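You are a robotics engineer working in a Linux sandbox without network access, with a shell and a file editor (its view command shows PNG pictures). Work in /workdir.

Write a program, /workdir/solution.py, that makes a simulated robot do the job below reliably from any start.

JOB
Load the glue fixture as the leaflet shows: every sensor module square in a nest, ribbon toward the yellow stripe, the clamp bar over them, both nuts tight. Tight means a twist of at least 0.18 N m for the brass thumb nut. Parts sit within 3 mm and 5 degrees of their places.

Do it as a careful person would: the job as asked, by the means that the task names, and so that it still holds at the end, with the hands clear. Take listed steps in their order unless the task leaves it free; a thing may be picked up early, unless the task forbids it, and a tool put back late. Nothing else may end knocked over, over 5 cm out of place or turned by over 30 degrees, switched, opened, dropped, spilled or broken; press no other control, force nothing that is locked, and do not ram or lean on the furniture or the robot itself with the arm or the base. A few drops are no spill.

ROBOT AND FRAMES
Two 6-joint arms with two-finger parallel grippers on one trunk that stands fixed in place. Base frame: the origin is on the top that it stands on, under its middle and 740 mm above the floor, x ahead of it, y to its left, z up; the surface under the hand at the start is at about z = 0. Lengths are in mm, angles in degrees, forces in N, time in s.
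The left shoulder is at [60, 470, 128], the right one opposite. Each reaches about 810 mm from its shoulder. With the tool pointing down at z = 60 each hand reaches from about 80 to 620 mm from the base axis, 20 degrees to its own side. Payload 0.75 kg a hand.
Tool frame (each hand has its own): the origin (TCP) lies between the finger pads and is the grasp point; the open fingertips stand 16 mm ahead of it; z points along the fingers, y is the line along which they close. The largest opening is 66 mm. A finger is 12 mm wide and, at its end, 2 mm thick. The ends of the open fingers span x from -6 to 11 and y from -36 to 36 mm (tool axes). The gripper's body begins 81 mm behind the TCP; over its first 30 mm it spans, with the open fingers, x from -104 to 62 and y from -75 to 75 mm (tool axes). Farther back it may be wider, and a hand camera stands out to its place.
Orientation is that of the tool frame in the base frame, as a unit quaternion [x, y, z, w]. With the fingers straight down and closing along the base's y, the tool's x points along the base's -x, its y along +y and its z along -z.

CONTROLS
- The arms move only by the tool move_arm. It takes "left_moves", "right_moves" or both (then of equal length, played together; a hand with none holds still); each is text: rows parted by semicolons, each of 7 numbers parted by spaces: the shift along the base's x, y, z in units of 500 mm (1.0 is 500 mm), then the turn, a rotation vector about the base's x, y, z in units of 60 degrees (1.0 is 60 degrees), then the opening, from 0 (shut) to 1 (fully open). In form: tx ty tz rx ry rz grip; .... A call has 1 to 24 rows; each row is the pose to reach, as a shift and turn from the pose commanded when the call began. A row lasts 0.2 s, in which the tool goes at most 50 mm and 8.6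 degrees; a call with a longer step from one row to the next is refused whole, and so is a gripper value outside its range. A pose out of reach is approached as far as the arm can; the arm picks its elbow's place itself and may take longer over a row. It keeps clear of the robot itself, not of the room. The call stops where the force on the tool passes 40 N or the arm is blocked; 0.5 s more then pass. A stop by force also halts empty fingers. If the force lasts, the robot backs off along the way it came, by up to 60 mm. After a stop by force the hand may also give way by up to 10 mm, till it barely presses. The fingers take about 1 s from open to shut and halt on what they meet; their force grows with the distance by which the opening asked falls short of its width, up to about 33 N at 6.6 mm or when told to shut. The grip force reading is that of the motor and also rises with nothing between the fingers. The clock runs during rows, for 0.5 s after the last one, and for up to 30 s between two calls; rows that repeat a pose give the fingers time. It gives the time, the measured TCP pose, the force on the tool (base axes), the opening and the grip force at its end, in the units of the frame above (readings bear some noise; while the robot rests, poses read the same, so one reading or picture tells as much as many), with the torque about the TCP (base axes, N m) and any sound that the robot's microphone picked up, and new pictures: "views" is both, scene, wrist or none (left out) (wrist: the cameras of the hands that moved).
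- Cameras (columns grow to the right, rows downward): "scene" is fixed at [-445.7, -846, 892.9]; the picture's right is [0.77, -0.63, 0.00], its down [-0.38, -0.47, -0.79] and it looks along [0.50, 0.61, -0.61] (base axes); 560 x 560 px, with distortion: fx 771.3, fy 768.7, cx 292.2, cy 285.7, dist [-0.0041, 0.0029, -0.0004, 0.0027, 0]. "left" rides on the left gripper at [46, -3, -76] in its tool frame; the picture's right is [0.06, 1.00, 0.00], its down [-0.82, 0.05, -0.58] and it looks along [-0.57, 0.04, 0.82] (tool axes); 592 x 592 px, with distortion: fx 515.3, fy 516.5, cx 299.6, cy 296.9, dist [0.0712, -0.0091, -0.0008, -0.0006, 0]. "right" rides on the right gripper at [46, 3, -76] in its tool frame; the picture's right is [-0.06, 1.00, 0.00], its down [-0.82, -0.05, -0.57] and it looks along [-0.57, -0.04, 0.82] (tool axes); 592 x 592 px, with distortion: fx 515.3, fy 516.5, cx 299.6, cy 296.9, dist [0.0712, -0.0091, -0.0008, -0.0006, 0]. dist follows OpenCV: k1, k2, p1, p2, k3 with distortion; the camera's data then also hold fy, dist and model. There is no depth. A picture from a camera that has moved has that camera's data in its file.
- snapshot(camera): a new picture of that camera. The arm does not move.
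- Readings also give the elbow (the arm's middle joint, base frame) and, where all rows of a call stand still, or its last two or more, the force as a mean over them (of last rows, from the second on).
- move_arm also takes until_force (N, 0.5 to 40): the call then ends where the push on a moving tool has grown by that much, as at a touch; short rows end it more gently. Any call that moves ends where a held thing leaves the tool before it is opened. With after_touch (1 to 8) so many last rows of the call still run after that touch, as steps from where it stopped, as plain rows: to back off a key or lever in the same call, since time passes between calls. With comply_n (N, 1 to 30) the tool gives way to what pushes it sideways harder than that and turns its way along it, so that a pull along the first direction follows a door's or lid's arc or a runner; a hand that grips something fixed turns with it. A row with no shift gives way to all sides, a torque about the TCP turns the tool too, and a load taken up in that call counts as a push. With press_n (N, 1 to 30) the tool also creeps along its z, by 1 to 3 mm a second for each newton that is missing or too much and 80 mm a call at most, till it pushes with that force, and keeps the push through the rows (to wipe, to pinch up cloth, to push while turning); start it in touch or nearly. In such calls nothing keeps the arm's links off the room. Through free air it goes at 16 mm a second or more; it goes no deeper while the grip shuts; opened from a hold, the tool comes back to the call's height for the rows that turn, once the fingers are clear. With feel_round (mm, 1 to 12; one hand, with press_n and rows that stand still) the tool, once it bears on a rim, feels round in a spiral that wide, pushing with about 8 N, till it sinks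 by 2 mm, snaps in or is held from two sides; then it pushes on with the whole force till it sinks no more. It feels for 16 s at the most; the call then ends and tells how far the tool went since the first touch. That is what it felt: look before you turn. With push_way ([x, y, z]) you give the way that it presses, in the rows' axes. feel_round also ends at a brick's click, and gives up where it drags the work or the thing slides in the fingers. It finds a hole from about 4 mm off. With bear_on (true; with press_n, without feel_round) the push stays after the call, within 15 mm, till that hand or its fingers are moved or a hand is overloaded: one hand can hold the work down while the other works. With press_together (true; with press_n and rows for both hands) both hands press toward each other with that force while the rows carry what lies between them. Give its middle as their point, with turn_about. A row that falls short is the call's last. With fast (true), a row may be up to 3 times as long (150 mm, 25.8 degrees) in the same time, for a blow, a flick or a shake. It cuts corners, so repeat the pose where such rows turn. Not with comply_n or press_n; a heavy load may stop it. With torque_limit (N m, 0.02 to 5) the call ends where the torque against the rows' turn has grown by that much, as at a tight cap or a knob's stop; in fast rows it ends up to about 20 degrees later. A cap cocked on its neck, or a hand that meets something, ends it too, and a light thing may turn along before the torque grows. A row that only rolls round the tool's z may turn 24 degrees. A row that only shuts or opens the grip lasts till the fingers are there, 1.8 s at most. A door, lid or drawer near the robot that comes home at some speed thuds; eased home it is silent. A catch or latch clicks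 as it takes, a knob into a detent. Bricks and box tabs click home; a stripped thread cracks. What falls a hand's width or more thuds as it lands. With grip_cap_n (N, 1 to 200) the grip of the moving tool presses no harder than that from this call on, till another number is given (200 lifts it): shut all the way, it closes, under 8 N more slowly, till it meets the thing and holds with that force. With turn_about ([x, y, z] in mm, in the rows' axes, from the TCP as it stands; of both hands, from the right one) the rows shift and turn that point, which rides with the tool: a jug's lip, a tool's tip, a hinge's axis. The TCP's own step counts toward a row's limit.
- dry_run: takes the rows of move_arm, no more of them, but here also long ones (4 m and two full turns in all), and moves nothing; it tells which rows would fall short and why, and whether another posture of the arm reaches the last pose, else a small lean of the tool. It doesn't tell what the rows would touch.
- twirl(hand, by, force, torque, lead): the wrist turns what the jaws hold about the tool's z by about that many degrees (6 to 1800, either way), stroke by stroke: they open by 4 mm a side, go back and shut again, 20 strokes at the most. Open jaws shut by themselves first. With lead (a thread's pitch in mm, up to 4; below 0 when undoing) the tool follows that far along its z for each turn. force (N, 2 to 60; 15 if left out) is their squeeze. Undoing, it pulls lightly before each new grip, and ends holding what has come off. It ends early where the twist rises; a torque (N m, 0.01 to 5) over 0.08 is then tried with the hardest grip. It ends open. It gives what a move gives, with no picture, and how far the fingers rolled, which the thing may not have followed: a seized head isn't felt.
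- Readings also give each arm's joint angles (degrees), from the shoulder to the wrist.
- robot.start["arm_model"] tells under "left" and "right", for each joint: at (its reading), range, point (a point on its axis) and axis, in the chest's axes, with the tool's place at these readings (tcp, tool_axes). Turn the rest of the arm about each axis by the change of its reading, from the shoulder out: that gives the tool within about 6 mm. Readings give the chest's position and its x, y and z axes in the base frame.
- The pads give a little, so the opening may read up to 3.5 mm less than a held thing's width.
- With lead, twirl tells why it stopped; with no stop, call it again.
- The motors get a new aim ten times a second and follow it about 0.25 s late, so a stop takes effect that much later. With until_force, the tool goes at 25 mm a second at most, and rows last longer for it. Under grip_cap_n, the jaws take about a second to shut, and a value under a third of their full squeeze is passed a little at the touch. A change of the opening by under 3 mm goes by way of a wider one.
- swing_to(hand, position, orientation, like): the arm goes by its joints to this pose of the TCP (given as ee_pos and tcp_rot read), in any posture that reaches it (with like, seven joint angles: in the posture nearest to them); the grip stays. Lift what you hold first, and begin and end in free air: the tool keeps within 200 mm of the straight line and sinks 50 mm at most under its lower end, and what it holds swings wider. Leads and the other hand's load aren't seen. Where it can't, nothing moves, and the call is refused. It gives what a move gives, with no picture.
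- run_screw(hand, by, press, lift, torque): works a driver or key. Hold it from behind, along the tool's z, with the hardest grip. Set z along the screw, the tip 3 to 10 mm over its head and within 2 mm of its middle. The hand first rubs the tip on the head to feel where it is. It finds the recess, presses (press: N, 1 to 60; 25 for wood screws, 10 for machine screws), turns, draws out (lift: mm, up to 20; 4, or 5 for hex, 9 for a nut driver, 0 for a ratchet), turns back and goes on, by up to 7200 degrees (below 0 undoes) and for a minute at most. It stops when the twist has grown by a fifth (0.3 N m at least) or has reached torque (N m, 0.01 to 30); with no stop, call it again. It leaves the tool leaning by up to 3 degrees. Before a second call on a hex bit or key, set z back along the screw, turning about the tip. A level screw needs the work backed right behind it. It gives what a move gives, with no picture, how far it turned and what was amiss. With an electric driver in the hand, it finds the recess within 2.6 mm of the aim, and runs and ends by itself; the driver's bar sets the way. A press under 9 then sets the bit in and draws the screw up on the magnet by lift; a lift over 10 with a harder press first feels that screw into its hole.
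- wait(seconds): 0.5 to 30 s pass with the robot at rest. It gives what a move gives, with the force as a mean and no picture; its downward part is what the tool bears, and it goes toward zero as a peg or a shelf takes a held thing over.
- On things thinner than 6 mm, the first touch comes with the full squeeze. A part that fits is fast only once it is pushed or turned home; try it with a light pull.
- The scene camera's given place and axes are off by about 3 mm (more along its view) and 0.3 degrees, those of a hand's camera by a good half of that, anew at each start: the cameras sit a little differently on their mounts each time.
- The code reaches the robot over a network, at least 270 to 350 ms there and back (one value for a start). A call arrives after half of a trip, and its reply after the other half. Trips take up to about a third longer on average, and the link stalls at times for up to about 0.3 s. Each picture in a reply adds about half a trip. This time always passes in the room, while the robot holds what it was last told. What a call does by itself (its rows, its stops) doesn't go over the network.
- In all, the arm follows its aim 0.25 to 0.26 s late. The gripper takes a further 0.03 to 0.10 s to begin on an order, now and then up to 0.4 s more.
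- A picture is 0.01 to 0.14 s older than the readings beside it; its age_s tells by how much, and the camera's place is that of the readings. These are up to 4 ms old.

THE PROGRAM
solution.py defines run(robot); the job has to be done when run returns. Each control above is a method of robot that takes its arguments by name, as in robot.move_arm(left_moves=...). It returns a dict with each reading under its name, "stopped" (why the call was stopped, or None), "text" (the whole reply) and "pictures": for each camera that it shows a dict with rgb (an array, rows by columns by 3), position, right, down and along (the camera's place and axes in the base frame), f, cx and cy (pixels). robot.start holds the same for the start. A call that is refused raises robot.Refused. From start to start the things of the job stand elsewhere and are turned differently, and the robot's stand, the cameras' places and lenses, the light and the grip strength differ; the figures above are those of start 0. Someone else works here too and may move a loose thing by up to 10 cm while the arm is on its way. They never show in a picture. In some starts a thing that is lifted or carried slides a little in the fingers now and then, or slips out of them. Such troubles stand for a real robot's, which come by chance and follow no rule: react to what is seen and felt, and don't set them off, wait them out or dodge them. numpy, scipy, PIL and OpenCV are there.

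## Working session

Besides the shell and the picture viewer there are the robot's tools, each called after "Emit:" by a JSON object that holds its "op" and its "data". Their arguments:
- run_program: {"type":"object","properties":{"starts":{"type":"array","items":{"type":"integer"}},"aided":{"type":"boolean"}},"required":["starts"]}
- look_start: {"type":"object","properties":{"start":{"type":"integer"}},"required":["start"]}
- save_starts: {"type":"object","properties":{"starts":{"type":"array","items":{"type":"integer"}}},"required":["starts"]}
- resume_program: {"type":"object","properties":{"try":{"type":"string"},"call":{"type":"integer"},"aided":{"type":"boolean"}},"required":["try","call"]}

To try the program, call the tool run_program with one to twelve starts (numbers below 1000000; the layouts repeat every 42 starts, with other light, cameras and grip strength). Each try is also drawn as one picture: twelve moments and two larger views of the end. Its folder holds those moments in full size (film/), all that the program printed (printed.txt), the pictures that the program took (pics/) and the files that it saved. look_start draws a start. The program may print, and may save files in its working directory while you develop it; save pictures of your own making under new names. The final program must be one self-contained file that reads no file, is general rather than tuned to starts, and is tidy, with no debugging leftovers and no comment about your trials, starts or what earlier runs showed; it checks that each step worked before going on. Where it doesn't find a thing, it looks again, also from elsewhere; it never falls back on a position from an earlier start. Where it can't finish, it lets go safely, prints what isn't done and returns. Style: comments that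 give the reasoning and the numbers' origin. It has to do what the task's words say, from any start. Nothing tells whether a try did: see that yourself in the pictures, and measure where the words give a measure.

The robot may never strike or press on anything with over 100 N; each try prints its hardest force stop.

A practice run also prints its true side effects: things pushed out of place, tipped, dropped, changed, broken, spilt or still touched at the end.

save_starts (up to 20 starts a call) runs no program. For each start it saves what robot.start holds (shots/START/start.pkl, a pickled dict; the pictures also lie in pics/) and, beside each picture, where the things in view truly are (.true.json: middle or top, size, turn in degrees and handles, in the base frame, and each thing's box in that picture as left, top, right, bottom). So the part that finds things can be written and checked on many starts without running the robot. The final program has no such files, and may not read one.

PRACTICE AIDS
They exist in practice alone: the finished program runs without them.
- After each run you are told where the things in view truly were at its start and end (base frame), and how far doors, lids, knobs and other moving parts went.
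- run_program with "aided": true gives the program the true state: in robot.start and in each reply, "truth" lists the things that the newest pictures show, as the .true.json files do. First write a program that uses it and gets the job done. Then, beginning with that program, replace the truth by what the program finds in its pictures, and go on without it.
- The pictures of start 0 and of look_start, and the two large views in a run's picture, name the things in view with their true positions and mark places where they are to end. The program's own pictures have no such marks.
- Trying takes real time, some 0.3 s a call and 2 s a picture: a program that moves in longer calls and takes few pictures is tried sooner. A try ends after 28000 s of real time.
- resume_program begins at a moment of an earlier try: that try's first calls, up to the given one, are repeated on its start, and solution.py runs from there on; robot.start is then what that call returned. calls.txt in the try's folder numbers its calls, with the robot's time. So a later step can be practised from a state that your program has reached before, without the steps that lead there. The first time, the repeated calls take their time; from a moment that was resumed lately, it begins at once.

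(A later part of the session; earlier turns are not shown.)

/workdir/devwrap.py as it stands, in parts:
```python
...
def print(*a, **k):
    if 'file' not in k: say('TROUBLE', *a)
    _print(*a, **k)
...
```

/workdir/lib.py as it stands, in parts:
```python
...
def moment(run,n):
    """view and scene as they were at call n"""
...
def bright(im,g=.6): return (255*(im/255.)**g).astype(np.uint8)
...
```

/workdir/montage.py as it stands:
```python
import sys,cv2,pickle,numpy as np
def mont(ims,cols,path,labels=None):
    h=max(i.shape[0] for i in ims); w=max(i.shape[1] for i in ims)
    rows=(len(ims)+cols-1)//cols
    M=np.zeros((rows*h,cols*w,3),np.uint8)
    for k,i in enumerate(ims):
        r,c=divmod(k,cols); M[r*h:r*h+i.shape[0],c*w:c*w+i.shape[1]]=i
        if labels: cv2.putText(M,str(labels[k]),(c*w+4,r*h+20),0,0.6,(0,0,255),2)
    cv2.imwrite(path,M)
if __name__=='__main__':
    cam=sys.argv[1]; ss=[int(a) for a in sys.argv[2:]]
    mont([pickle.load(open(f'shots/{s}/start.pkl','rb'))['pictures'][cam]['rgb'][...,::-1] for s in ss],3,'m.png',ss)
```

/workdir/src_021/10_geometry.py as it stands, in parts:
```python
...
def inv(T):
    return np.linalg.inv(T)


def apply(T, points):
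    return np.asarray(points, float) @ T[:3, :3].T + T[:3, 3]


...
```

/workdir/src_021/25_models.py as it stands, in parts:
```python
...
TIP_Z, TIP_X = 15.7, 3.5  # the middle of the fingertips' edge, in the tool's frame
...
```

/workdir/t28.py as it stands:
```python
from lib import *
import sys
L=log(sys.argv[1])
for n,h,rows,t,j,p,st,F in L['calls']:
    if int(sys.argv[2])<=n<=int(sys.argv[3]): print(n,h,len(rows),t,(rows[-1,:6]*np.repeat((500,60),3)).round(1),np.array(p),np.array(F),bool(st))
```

Emit:
{"op": "resume_program", "data": {"try": "022_start7", "call": 383, "aided": true}}

```text
start 7: the program ran to its end; ended at 1218 s after 150 calls; force stops 0; side effects: gf nut is still touched; picture: runs/026_start7/film.png
truly, at the start (base frame, mm): sensor module middle [379.0, 374.0, 14.0], turned 126.0 degrees; sensor module middle [103.0, 150.0, 14.0], turned -99.0 degrees; sensor module middle [343.0, 71.0, 14.0], turned 164.0 degrees; sensor module middle [262.0, 24.0, 33.0], turned -81.0 degrees; clamp bar middle [297.0, -258.0, 4.0], turned 81.0 degrees; brass thumb nut middle [136.0, -114.0, 8.0], turned -10.0 degrees; brass thumb nut middle [355.0, -52.0, 8.0], turned 9.0 degrees; leaflet middle [546.0, -61.0, 133.0], turned -97.0 degrees; blue carrier tray middle [260.0, 335.0, 4.0], turned -90.0 degrees
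truly, at the end (base frame, mm): sensor module middle [260.0, 125.0, 30.0], turned 0.0 degrees; sensor module middle [259.0, 76.0, 30.0], turned 0.0 degrees; sensor module middle [260.0, 24.0, 30.0], turned 0.0 degrees; sensor module middle [261.0, -25.0, 30.0], turned 0.0 degrees; clamp bar middle [260.0, 49.0, 32.0], turned -90.0 degrees; brass thumb nut middle [136.0, -114.0, 8.0], turned -10.0 degrees; brass thumb nut middle [260.0, 168.0, 43.0], turned 141.0 degrees; blue carrier tray middle [260.0, 335.0, 4.0], turned -90.0 degrees; leaflet middle [546.0, -61.0, 133.0], turned -97.0 degrees
ose((0, 3, 0)), touching=True, pace=SLOW); rep('side', 0)
                                                                   ~~~^^^^^^^^^^^
  File "solution.py", line 1899, in rep
    M, F = still(arm)
           ~~~~~^^^^^
  File "solution.py", line 1883, in still
    r = arm.play([np.zeros(6)] * n); R = forward(arm.side, arm.read)[:3, :3]
  File "solution.py", line 622, in play
    raise Trouble(f"the {self.name} arm was stopped ({stopped})")
<run_path>.Trouble: the left arm was stopped (stopped in row 10 (left hand): the held thing left the tool; the commanded pose is now the measured one)
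```

```bash
cd /workdir && cat > p.sh <<'E'
d=$(ls -d runs/* | tail -1); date; grep -E " P |stopped|Error" $d/dev.txt | sed -E 's/ +/ /g; s/\[ /[/g; s/ \]/]/g; s/^\[[0-9]+ [0-9]+s\] P //; s/ yaw 0//' | cut -c1-150; cat $d/printed.txt | tail -5
E
chmod +x p.sh; ./p.sh
```

```text
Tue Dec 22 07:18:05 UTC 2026
air cw tw -67.7 M 0.036 lag 0.35 w 37.3 nut [-1. 0.4 11.8] F [-0.6 -0.9 3.1]
air cw tw -62.3 M -0.042 lag 0.89 w 37.3 nut [-0.5 0.9 12.6] F [-1. -2.5 2.1]
air ccw tw -68.1 M 0.005 lag 0.63 w 37.3 nut [-0.1 1.5 13.6] F [0.1 -0.7 2.3]
air ccw tw -73.9 M -0.051 lag 0.36 w 37.3 nut [0.1 1.9 14.] F [0.2 -0.8 1.3]
undone tw -119.6 M -0.009 lag 0.41 yaw -160.0 w 24.4 nut [0.2 -0.8 11.] F [-0.5 -0.2 -0.4]
cw tw -114.9 M -0.037 lag 1.15 yaw -165.0 w 24.5 nut [-0.8 -0.5 11.2] F [0.1 -0.6 -1.6]
cw tw -108.8 M -0.074 lag 1.05 yaw -171.0 w 24.5 nut [-0.8 -0.6 11.2] F [0.4 2.5 -0.7]
cw tw -102.4 M -0.036 lag 0.98 yaw -177.0 w 24.5 nut [-0.8 -0.6 11.1] F [-0.4 1.7 -2.1]
cw tw -99.4 M -0.036 lag 0.98 yaw 180.0 w 24.5 nut [-0.9 -0.6 11.1] F [0.3 1.5 -1.8]
cw tw -96.7 M -0.086 lag 1.27 yaw 177.0 w 24.5 nut [-1. -0.6 11.1] F [-0.3 2.8 -1.8]
cw tw -93.8 M -0.094 lag 1.26 yaw 174.0 w 24.5 nut [-0.9 -0.6 11.1] F [-0.6 1.3 -2.1]
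cw tw -90.2 M -0.056 lag 0.98 yaw 171.0 w 24.6 nut [-1. -0.6 11.1] F [0.6 0.7 -1.5]
cw tw -87.5 M -0.075 lag 1.16 yaw 168.0 w 24.6 nut [-1. -0.7 11.1] F [-0.8 2.6 -3.]
cw tw -84.6 M -0.055 lag 1.26 yaw 165.0 w 24.6 nut [-1.1 -0.6 11.1] F [1.2 2. -1.]
cw tw -81.2 M -0.084 lag 1.19 yaw 162.0 w 24.6 nut [-1. -0.6 11.] F [0.8 2.2 -1.]
cw tw -78.2 M -0.066 lag 1.19 yaw 159.0 w 24.6 nut [-1.2 -0.6 11.] F [0.7 2.7 -1.2]
cw tw -75.4 M -0.066 lag 1.36 yaw 157.0 w 24.6 nut [-1.5 -0.7 10.9] F [0.2 1.4 -1.7]
cw tw -72.2 M -0.084 lag 1.16 yaw 154.0 w 24.6 nut [-1.5 -0.6 10.9] F [1.4 1.5 -2.4]
cw tw -69.0 M -0.113 lag 1.25 yaw 151.0 w 24.6 nut [-1.6 -0.6 10.9] F [1.2 3.7 -1.5]
cw tw -65.9 M -0.176 lag 1.16 yaw 149.0 w 24.6 nut [-1.6 -0.5 10.9] F [-0. 1.8 -1.4]
cw tw -63.4 M -0.128 lag 1.65 yaw 148.0 w 24.6 nut [-1.6 -0.5 10.9] F [2.3 5.9 -1.2]
cw tw -60.2 M -0.133 lag 1.45 yaw 146.0 w 24.4 nut [-1.7 -0.5 10.9] F [1.2 2.8 -1.2]
cw tw -57.5 M -0.146 lag 1.73 yaw 145.0 w 24.4 nut [-2.1 -0.4 10.8] F [3.8 5.7 -0.8]
cw tw -54.0 M -0.143 lag 1.61 yaw 143.0 w 24.6 nut [-2.1 -0.4 11.] F [4.7 5. -1.4]
cw tw -50.8 M -0.135 lag 1.47 yaw 143.0 w 24.7 nut [-2.5 -0.4 10.9] F [4. 4.6 -1.3]
cw tw -48.0 M -0.154 lag 1.62 yaw 142.0 w 24.7 nut [-3.1 -0.3 10.9] F [6.2 5.9 -0.9]
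pull tw -47.5 M -0.027 lag 0.34 yaw 142.0 w 24.9 nut [0. 0.1 7.5] F [-0.8 -1.2 -0.3]
pull tw -47.6 M -0.082 lag 0.46 w 25.1 nut [-0.2 -0. 8.4] F [0.1 0.1 7.1]
pull tw -47.7 M -0.060 lag 0.50 w 25.0 nut [-0.4 0. 9.4] F [0.1 -1.1 6.8]
pull tw -47.7 M -0.032 lag 0.52 w 25.0 nut [-0.3 -0. 10.5] F [-1.5 -1.8 13.6]
pull tw -47.7 M -0.029 lag 0.41 w 25.0 nut [-0.7 -0. 12.1] F [-2.5 -3.1 13.8]
pull tw -47.8 M -0.030 lag 0.51 w 25.0 nut [-0.7 0.1 12.8] F [-3.7 -3.9 13.8]
pull tw -47.8 M -0.041 lag 0.45 w 25.0 nut [-1.1 -0.1 14.6] F [-2.1 -3.8 14.2]
pull tw -47.9 M 0.019 lag 0.55 w 25.0 nut [-1.2 0. 15.6] F [-3. -3.7 14.5]
pull tw -47.9 M -0.080 lag 0.55 w 24.9 nut [-1.4 -0.2 17.2] F [-3.6 -4.3 14.9]
side tw -47.7 M -0.044 lag 0.47 yaw 142.0 w 25.1 nut [0.2 -0.1 11.2] F [-2.7 -2.3 -1.]
side tw -47.7 M 0.064 lag 0.22 w 25.1 nut [0.2 -0.1 11.3] F [-6.9 -9.8 4.]
side tw -47.7 M -0.033 lag 0.22 w 25.1 nut [0.1 -0.2 11.3] F [-8.1 -11.6 6.6]
side tw -47.6 M -0.001 lag 0.24 w 25.1 nut [0.1 -0.2 11.5] F [-10.1 -16.6 8.9]
side tw -47.2 M -0.007 lag 0.05 w 25.1 nut [-0.4 -0. 11.9] F [-11. -18.6 8.5]
side tw -46.9 M 0.012 lag -0.20 w 25.1 nut [-1. -0.2 12.4] F [-11. -22. 8.6]
side tw -46.0 M -0.003 lag -0.83 w 25.1 nut [-2.2 0.2 13.8] F [-11.3 -20.8 8.9]
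side tw -45.3 M 0.056 lag -1.59 w 22.0 nut [-8.1 -0.1 15.2] F [-6.3 -21.6 4.4]
[533 1218s] move_arm stopped: stopped in row 10 (left hand): the held thing left the tool; the commanded pose is now the measured one
 raise Trouble(f"the {self.name} arm was stopped ({stopped})")
<run_path>.Trouble: the left arm was stopped (stopped in row 10 (left hand): the held thing left the tool; the commanded pose is now the measured one)
 raise Trouble(f"the {self.name} arm was stopped ({stopped})")
<run_path>.Trouble: the left arm was stopped (stopped in row 10 (left hand): the held thing left the tool; the commanded pose is now the measured one)
    r = arm.play([np.zeros(6)] * n); R = forward(arm.side, arm.read)[:3, :3]
  File "solution.py", line 622, in play
    raise Trouble(f"the {self.name} arm was stopped ({stopped})")
<run_path>.Trouble: the left arm was stopped (stopped in row 10 (left hand): the held thing left the tool; the commanded pose is now the measured one)
```

```bash
cd /workdir && cat > t30.py <<'E'
from lib import *
ims=[]
for run,ns in (('022_start17',(381,391,400)),('022_start3',(390,396,403))):
    for n in ns:
        V,S=moment(run,n); a=V.arm
        print(run,V.n,'w',a.width,'tips',apply(inv(S.fixture.T)@a.tool,(0,0,TIP_Z)),[(t['centre']) for t in V.truth if 'nut' in t['name']])
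    ims.append(bright(V.rgb[100:480,100:500,::-1]))
cv2.imwrite('m.png',np.hstack(ims))
E
python t30.py; python t28.py 022_start3 398 408
```

```text
022_start17 381 w 25.0 tips [ -0.36 117.04  60.16] [[260.0, 168.0, 49.0], [259.0, 169.0, 64.0]]
022_start17 391 w 25.1 tips [ -0.64 117.82  49.  ] [[260.0, 168.0, 49.0], [259.0, 168.0, 64.0]]
022_start17 400 w 24.1 tips [  0.59 117.38  38.12] [[260.0, 168.0, 49.0], [259.0, 168.0, 64.0]]
022_start3 387 w 24.8 tips [  0.36 118.87  59.28] [[210.0, 219.0, 64.0], [210.0, 218.0, 49.0]]
022_start3 396 w 24.3 tips [  1.56 115.48  47.57] [[210.0, 218.0, 64.0], [210.0, 218.0, 49.0]]
022_start3 396 w 24.3 tips [  1.56 115.48  47.57] [[210.0, 218.0, 64.0], [210.0, 218.0, 49.0]]
398 left 6 873.7 [ 0.2  0.  -7.4  0.  -0.   0.1] [207.2 216.1  54.9] [ 4.1 -2.7 21.5] False
399 left 3 875.1 [ 1.6 -1.9  3.9 -0.7 -0.3  0.1] [207.2 216.9  53.8] [ 2.9 -3.  17.4] False
400 left 9 877.7 [ 1.5 -3.4  0.1 -1.  -0.4  0.5] [207.2 216.9  53.6] [ 0.2  3.6 23.2] False
401 left 8 880.1 [ 1.6 -2.9  0.1 -0.8 -0.5 -0.3] [207.2 216.9  53.6] [-1.7  7.2 24.4] False
402 left 7 882.3 [ 1.5 -2.9  0.1 -0.8 -0.4 -0.1] [207.3 216.9  53.4] [-7.3 14.5 35.4] False
403 left 7 884.1 [ 1.5 -2.7  0.1 -0.8 -0.4  0.4] [207.4 216.9  53.5] [ 0.7 -2.8  3.9] True
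404 left 1 885.1 [ 0.  0.  0. -0. -0.  0.] [207.4 216.9  53.5] [1.4 0.3 1. ] False
405 left 5 886.8 [ 1.8 -4.2 39.7 -1.6 -0.8 -0.2] [207.3 217.   53.6] [ 0.9 -1.3 -3. ] True
406 left 1 887.8 [ 0.  0.  0.  0. -0. -0.] [207.3 217.   53.6] [ 0.4 -1.2 -0.2] False
407 left 5 889.5 [ 1.4 -4.5 39.6 -1.6 -0.6 -0.3] [207.3 217.   53.7] [ 1.  -2.1 -0.4] True
408 left 1 890.5 [ 0.  0.  0. -0. -0. -0.] [207.3 217.   53.7] [ 0.9 -1.7  0.3] False
```

View /workdir/m.png

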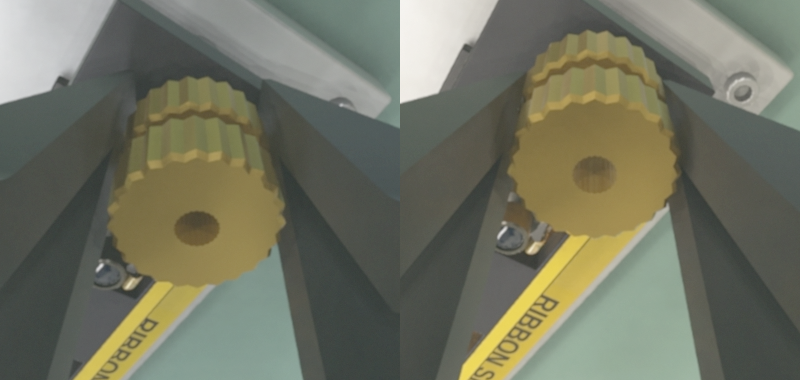

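```bash
cd /workdir && ls && wc -l src/*.py && cat mk.sh
```

```text
a.txt
b.txt
cal009.pkl
dev.py
devwrap.py
dryB.pkl
e1.py
ed.py
ev.sh
exp_dyn.py
exp_fric.py
exp_survey.py
gb.pkl
kin_dev.py
lagdata.pkl
lib.py
m.png
m2.png
m3.png
mk.sh
mkres.py
models_dev.py
montage.py
p.sh
pics
probe.py
probe_head.py
res.py
resume_state.py
runs
shots
show.sh
solution.py
src
src_016
src_021
start0
stats.py
t1.py
t10.py
t11.py
t12.py
t13.py
t14.py
t15.py
t16.py
t17.py
t18.py
t2.py
t20.py
t21.py
t22.py
t23.py
t24.py
t25.py
t26.py
t27.py
t28.py
t29.py
t3.py
t30.py
t4.py
t5.py
t6.py
t7.py
t8.py
t9.py
tmp.png
  111 src/10_geometry.py
   83 src/20_shapes.py
   93 src/25_models.py
  157 src/30_fitting.py
   68 src/35_kinematics.py
  210 src/40_arm.py
  174 src/45_views.py
  192 src/50_scene.py
  190 src/60_planning.py
  279 src/70_handling.py
  187 src/80_job.py
   12 src/90_run.py
 1756 total
#!/bin/bash
cd /workdir; cat src/[1-9]*.py devwrap.py "$@" > solution.py; python -c "import ast;ast.parse(open('solution.py').read())"; python -m pyflakes solution.py 2>/dev/null | head
```

```bash
cd /workdir && cat src/10_geometry.py src/20_shapes.py src/25_models.py
```

```text
import copy
import functools

import cv2
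import numpy as np
from scipy.optimize import minimize
from scipy.spatial import ConvexHull
from scipy.spatial.transform import Rotation

# ---------------------------------------------------------------- poses
# A pose is a 4x4 matrix; lengths are in mm, angles in degrees.


def pose(position=(0, 0, 0), turn=(0, 0, 0)):
    T = np.eye(4)
    T[:3, :3] = Rotation.from_rotvec(np.array(turn, float), degrees=True).as_matrix()
    T[:3, 3] = position
    return T


def flat(x, y, z=0.0, yaw=0.0):
    return pose((x, y, z), (0, 0, yaw))


def moved(T, x=0.0, y=0.0, z=0.0):
    return pose((x, y, z)) @ T


def inv(T):
    return np.linalg.inv(T)


def apply(T, points):
    return np.asarray(points, float) @ T[:3, :3].T + T[:3, 3]


def turn_of(T):
    return Rotation.from_matrix(T[:3, :3]).as_rotvec(degrees=True)


def yaw_of(T):
    return np.degrees(np.arctan2(T[1, 0], T[0, 0]))


def tilt_of(T):
    return np.degrees(np.arccos(np.clip(T[2, 2], -1, 1)))


def wrap(angle):
    return (angle + 180) % 360 - 180


def norm(v):
    return float(np.linalg.norm(v))


def unit(v):
    return v / (np.linalg.norm(v, axis=-1, keepdims=True) + 1e-12)


# ---------------------------------------------------------------- pictures


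class Picture:
    """One picture with its lens; `pose` is the camera's place as the robot gives it."""

    def __init__(self, data):
        self.rgb = np.asarray(data["rgb"])
        self.image = cv2.GaussianBlur(self.rgb.astype(np.float32), (0, 0), 0.7)
        self.palette = LOG_COLOUR
        self.height, self.width = self.rgb.shape[:2]
        self.f = float(data["f"])
        self.K = np.array([[self.f, 0, data["cx"]], [0, data.get("fy", self.f), data["cy"]], [0, 0, 1]])
        self.dist = np.array(data.get("dist", np.zeros(5)), float)
        u, _, v = np.linalg.svd(np.array([data["right"], data["down"], data["along"]], float).T)
        self.pose = np.eye(4)
        self.pose[:3, :3] = u @ v
        self.pose[:3, 3] = data["position"]

    def project(self, points):
        """Pixels of points in the camera's frame; points far outside the view stay far outside."""
        z = np.maximum(points[..., 2], 1e-3)
        x, y = points[..., 0] / z, points[..., 1] / z
        r = np.minimum(x * x + y * y, 1.5)
        k1, k2, p1, p2, k3 = self.dist
        g = 1 + r * (k1 + r * (k2 + r * k3))
        xc, yc = np.clip(x, -1, 1), np.clip(y, -1, 1)
        u = x * g + 2 * p1 * xc * yc + p2 * (r + 2 * xc * xc)
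        v = y * g + p1 * (r + 2 * yc * yc) + 2 * p2 * xc * yc
        return np.stack([self.K[0, 0] * u + self.K[0, 2], self.K[1, 1] * v + self.K[1, 2]], -1)

    def rays(self, pixels):
        pixels = np.ascontiguousarray(pixels, float).reshape(-1, 1, 2)
        n = cv2.undistortPoints(pixels, self.K, self.dist).reshape(-1, 2)
        return unit(np.c_[n, np.ones(len(n))])

    def inside(self, pixels, margin=2):
        u, v = pixels[..., 0], pixels[..., 1]
        return (u >= margin) & (v >= margin) & (u <= self.width - 1 - margin) & (v <= self.height - 1 - margin)

    def sample(self, pixels, image=None):
        """Colours at a 2-D array of pixel places."""
        pixels = np.clip(pixels, -5, 5000).astype(np.float32)
        return cv2.remap(self.image if image is None else image, pixels[..., 0], pixels[..., 1],
                         cv2.INTER_LINEAR, borderMode=cv2.BORDER_REPLICATE)

    def on_plane(self, pixels, z, camera=None):
        """Where the rays of these pixels meet the level plane at height z."""
        camera = self.pose if camera is None else camera
        rays = self.rays(pixels) @ camera[:3, :3].T
        return camera[:3, 3] + rays * ((z - camera[2, 3]) / np.minimum(rays[:, 2], -1e-3))[:, None]


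# ---------------------------------------------------------------- shapes
# Colours under neutral light. Only the ratios between them are used, so brightness and colour cast drop out.
COLOURS = {
    "table": (92, 122, 106), "steel": (160, 160, 160), "steel side": (105, 105, 105), "mat": (52, 52, 54),
    "rim": (180, 130, 48), "stripe": (190, 162, 36), "housing": (165, 160, 155), "board": (32, 80, 52),
    "chip": (48, 48, 48), "lens": (52, 50, 44), "plug": (45, 105, 185), "ribbon": (120, 105, 55),
    "brass": (140, 108, 40), "bar": (56, 56, 62), "bar side": (34, 36, 38), "finger": (34, 36, 35),
    "tray": (60, 90, 135), "paper": (200, 195, 180),
}
MATERIAL = {name: k for k, name in enumerate(COLOURS)}
LOG_COLOUR = np.log(np.array(list(COLOURS.values()), float))


def box(x0, x1, y0, y1, z0, z1):
    return [(x, y, z) for x in (x0, x1) for y in (y0, y1) for z in (z0, z1)]


def lathe(x, y, profile, sides=20):
    """A convex round body about an upright axis; the profile lists (radius, height)."""
    a = np.arange(sides) * 2 * np.pi / sides
    grow = 2 / (1 + np.cos(np.pi / sides))  # so the polygon has the circle's mean radius
    return [(x + grow * r * c, y + grow * r * s, z) for r, z in profile for c, s in zip(np.cos(a), np.sin(a))]


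class Shape:
    """A thing as a union of convex pieces, each of one material, given as (material, corner points)."""

    def __init__(self, pieces):
        planes, edges, spheres = [], [], []
        for k, (_, points) in enumerate(pieces):
            points = np.array(points, float)
            hull = ConvexHull(points)
            faces = hull.equations
            planes.append(np.unique(faces.round(6) + 0.0, axis=0))
            for i, others in enumerate(hull.neighbors):
                for corner, j in enumerate(others):
                    if i < j and faces[i, :3] @ faces[j, :3] < 0.9999:
                        a, b = points[np.delete(hull.simplices[i], corner)]
                        edges.append(np.r_[a, b, faces[i], faces[j], k])
            middle = (points.min(0) + points.max(0)) / 2
            spheres.append(np.r_[middle, np.linalg.norm(points - middle, axis=1).max()])
        self.planes, self.edges, self.spheres = planes, np.array(edges), np.array(spheres)
        self.material = np.array([MATERIAL[name] for name, _ in pieces])
        self.corners = np.vstack([points for _, points in pieces])

    def cast(self, T, rays):
        """For rays from the camera (T: the thing's pose there): the distance to the first piece met, and that piece."""
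        eye, rays = inv(T)[:3, 3], rays @ T[:3, :3]
        depth, piece = np.full(len(rays), np.inf), np.full(len(rays), -1)
        offset = self.spheres[:, :3] - eye
        near = (offset ** 2).sum(1)[:, None] - (offset @ rays.T) ** 2 < self.spheres[:, 3:] ** 2
        for k in np.flatnonzero(near.any(1)):
            ids = np.flatnonzero(near[k])
            planes = self.planes[k]
            slope = planes[:, :3] @ rays[ids].T
            slope[np.abs(slope) < 1e-9] = 1e-9
            reach = -(planes[:, :3] @ eye + planes[:, 3])[:, None] / slope
            enter = np.where(slope < 0, reach, -np.inf).max(0)
            hit = (enter < np.where(slope > 0, reach, np.inf).min(0)) & (enter > 0) & (enter < depth[ids])
            depth[ids[hit]], piece[ids[hit]] = enter[hit], k
        return depth, piece

    def gap(self, T, balls, limit):
        """The least distance, up to `limit`, between the shape at pose T and balls given as (x, y, z, radius)."""
        centres, radii = apply(inv(T), balls[:, :3]), balls[:, 3]
        rough = np.linalg.norm(centres[:, None] - self.spheres[:, :3], axis=2) - self.spheres[:, 3] - radii[:, None]
        for k in np.flatnonzero(rough.min(0) < limit):
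            planes = self.planes[k]
            outside = (centres @ planes[:, :3].T + planes[:, 3]).max(1) - radii
            limit = min(limit, np.maximum(outside, rough[:, k]).min())
        return limit


def cast(things, rays):
    """Distance and material along each ray in a list of (shape, pose in the camera); the table lies behind all."""
    depth, material = np.full(len(rays), np.inf), np.full(len(rays), MATERIAL["table"])
    for shape, T in things:
        d, piece = shape.cast(T, rays)
        nearer = d < depth
        depth[nearer], material[nearer] = d[nearer], shape.material[piece[nearer]]
    return depth, material


# The dimensions below were measured from camera pictures of the parts, to about 0.2 mm.
# Fixture frame: origin under the plate's middle, x toward the yellow stripe, y along the row of nests.
NEST_YS, NEST_FLOOR, RIM_TOP = (75, 25, -25, -75), 16.0, 20.3
STUD_YS, COLLAR_TOP, STUD_TOP = (118, -118), 28.0, 44.0
BAR_THICK, NUT_WIDTH = 8.0, 25.5


def fixture_shape():
    pieces = [("steel side", box(-47.4, 47.4, -137.3, 137.3, 0, 11.3)),
              ("steel", box(-47.4, 47.4, -137.3, 137.3, 11.3, 12.1)),
              ("mat", box(-24.85, 24.85, -99.85, 99.85, 12.1, NEST_FLOOR)),
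              ("stripe", box(29.1, 44.9, -99.85, 99.85, 12.1, 12.3))]
    # A rim's section (outward, up): a low wall with a flared lead-in.
    section = [(0, NEST_FLOOR), (0, 18.7), (1.9, RIM_TOP), (2.87, 19.45), (2, NEST_FLOOR)]
    for y in NEST_YS:
        for s in (-1, 1):
            pieces.append(("rim", [(s * (17.8 + o), y + e * 14.4, z) for o, z in section for e in (-1, 1)]))
            pieces.append(("rim", [(e * 20.5, y + s * (11.8 + o), z) for o, z in section for e in (-1, 1)]))
    for y in STUD_YS:
        pieces += [("steel side", lathe(0, y, [(7.9, 12.1), (7.9, COLLAR_TOP - 0.6)])),
                   ("steel", lathe(0, y, [(7.9, COLLAR_TOP - 0.6), (7.3, COLLAR_TOP)])),
                   ("steel", lathe(0, y, [(3, COLLAR_TOP), (3, STUD_TOP - 0.7), (2.3, STUD_TOP)], 12))]
    return Shape(pieces)


def module_shape():
    """Origin under the middle, x toward the ribbon: a seated module has the fixture's axes."""
    def ring(a, b, z):
        return [(i * x, j * y, z) for x, y in ((a, b - 0.6), (a - 0.6, b)) for i in (-1, 1) for j in (-1, 1)]
    return Shape([("board", box(-16.9, 16.9, -10.9, 10.9, 0, 2.9)),
                  ("housing", ring(16.25, 10.15, 2.9) + ring(16.25, 10.15, 10.8) + ring(15.75, 9.65, 11.3)),
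                  ("board", box(-15.2, -5.6, -9, -0.75, 11.3, 11.6)),
                  ("housing", lathe(3.5, 0, [(8.1, 11.3), (8.1, 16.4)])),
                  ("lens", lathe(3.5, 0, [(7.3, 16.4), (5, 17.5)])),
                  ("lens", lathe(3.5, 0, [(5, 17.5), (5, 25.6)])),
                  ("chip", box(12.35, 15.9, -1, 6.8, 11.3, 12.3)),
                  ("plug", box(13.35, 14.9, 0.4, 5.5, 12.3, 13.5)),
                  ("ribbon", [(x + t, y, z) for x, z in ((13, 13.5), (10, 27)) for t in (0, 0.5) for y in (1, 4.6)])])


def bar_shape():
    """Origin under the middle, x toward the yellow edge: the fitted bar has the fixture's axes."""
    ys = [-129.8] + [y + s * 9.8 for y in NEST_YS[::-1] for s in (-1, 1)] + [129.8]
    pieces = [("stripe", box(18.2, 22.9, -100, 100, BAR_THICK, BAR_THICK + 0.1))]
    for material, z0, z1 in (("bar side", 0, BAR_THICK - 0.3), ("bar", BAR_THICK - 0.3, BAR_THICK)):
        pieces += [(material, box(-22.9, -5.9, -129.8, 129.8, z0, z1)),
                   (material, box(17.1, 22.9, -129.8, 129.8, z0, z1))]
        pieces += [(material, box(-5.9, 17.1, a, b, z0, z1)) for a, b in zip(ys[::2], ys[1::2])]
    pieces += [("bar side", lathe(0, y, [(3.6, BAR_THICK), (3.6, BAR_THICK + 0.05)], 12)) for y in STUD_YS]
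    return Shape(pieces)


def nut_shape():
    """Origin under the boss that the knurled disc stands on."""
    return Shape([("brass", lathe(0, 0, [(7, 0), (7, 5)], 12)),
                  ("brass", lathe(0, 0, [(12, 5), (12.75, 5.7), (12.75, 14.3), (12, 15)], 24))])


def leaflet_shape():
    """An A3 card that leans back by 27 degrees; origin under the middle of its lower edge, x toward its back."""
    return Shape([("paper", [(x, y, z) for x, z in ((0, 0), (135, 265), (193, 0)) for y in (-210, 210)])])


def stand_shape():
    """The robot's own trunk (foot, block and backward leaning pole) and the bases of its arms, in the base frame."""
    pieces = [lathe(0, 0, [(48, 0), (48, 45)], 12), lathe(0, 0, [(34, 45), (34, 105)], 12),
              lathe(0, 0, [(24, 105)], 12) + lathe(-135, 0, [(24, 500)], 12)]
    for y in (470, -470):
        pieces += [lathe(60, y, [(105, 0), (105, 18)], 12), lathe(60, y, [(72, 18), (56, 80), (56, 150)], 12)]
    return Shape([("finger", points) for points in pieces])


TIP_Z, TIP_X = 15.7, 3.5  # the middle of the fingertips' edge, in the tool's frame


def finger_shape(opening):
    section = [(8.5, 0, TIP_Z), (-1.5, 0, TIP_Z), (8.5, 1.6, TIP_Z), (-1.5, 1.6, TIP_Z),
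               (-24.8, 6.3, -50), (22, 6.3, -50), (23, 25, -50), (-24.8, 25, -50)]
    return Shape([("finger", [(x, s * (opening / 2 + y), z) for x, y, z in section]) for s in (-1, 1)])


@functools.lru_cache(64)
def hand_balls(opening):
    """The hand as balls (x, y, z, radius) in the tool's frame: points on the fingers, closest near their tips."""
    balls = [(TIP_X - 5 * t + a * (5 + 18.5 * t), s * (opening / 2 + y), TIP_Z - 65.7 * t, 0)
             for t in np.linspace(0, 1, 11) ** 1.7 for y in (6.3 * t, 1.6 + 23.4 * t)
             for a in np.linspace(-1, 1, 5) for s in (-1, 1)]
    for s in (-1, 1):  # the fingers' carriages and their rail
        balls += [(0, s * (opening / 2 + 20), -76, 26), (0, s * 24, -105, 36), (0, s * 20, -145, 34)]
    # The housing that stands out on one side, the camera on the other, and the wrist.
    return np.array(balls + [(-80, 0, -110, 32), (-50, 0, -115, 28), (46, 0, -88, 18), (0, 0, -200, 42)])
```

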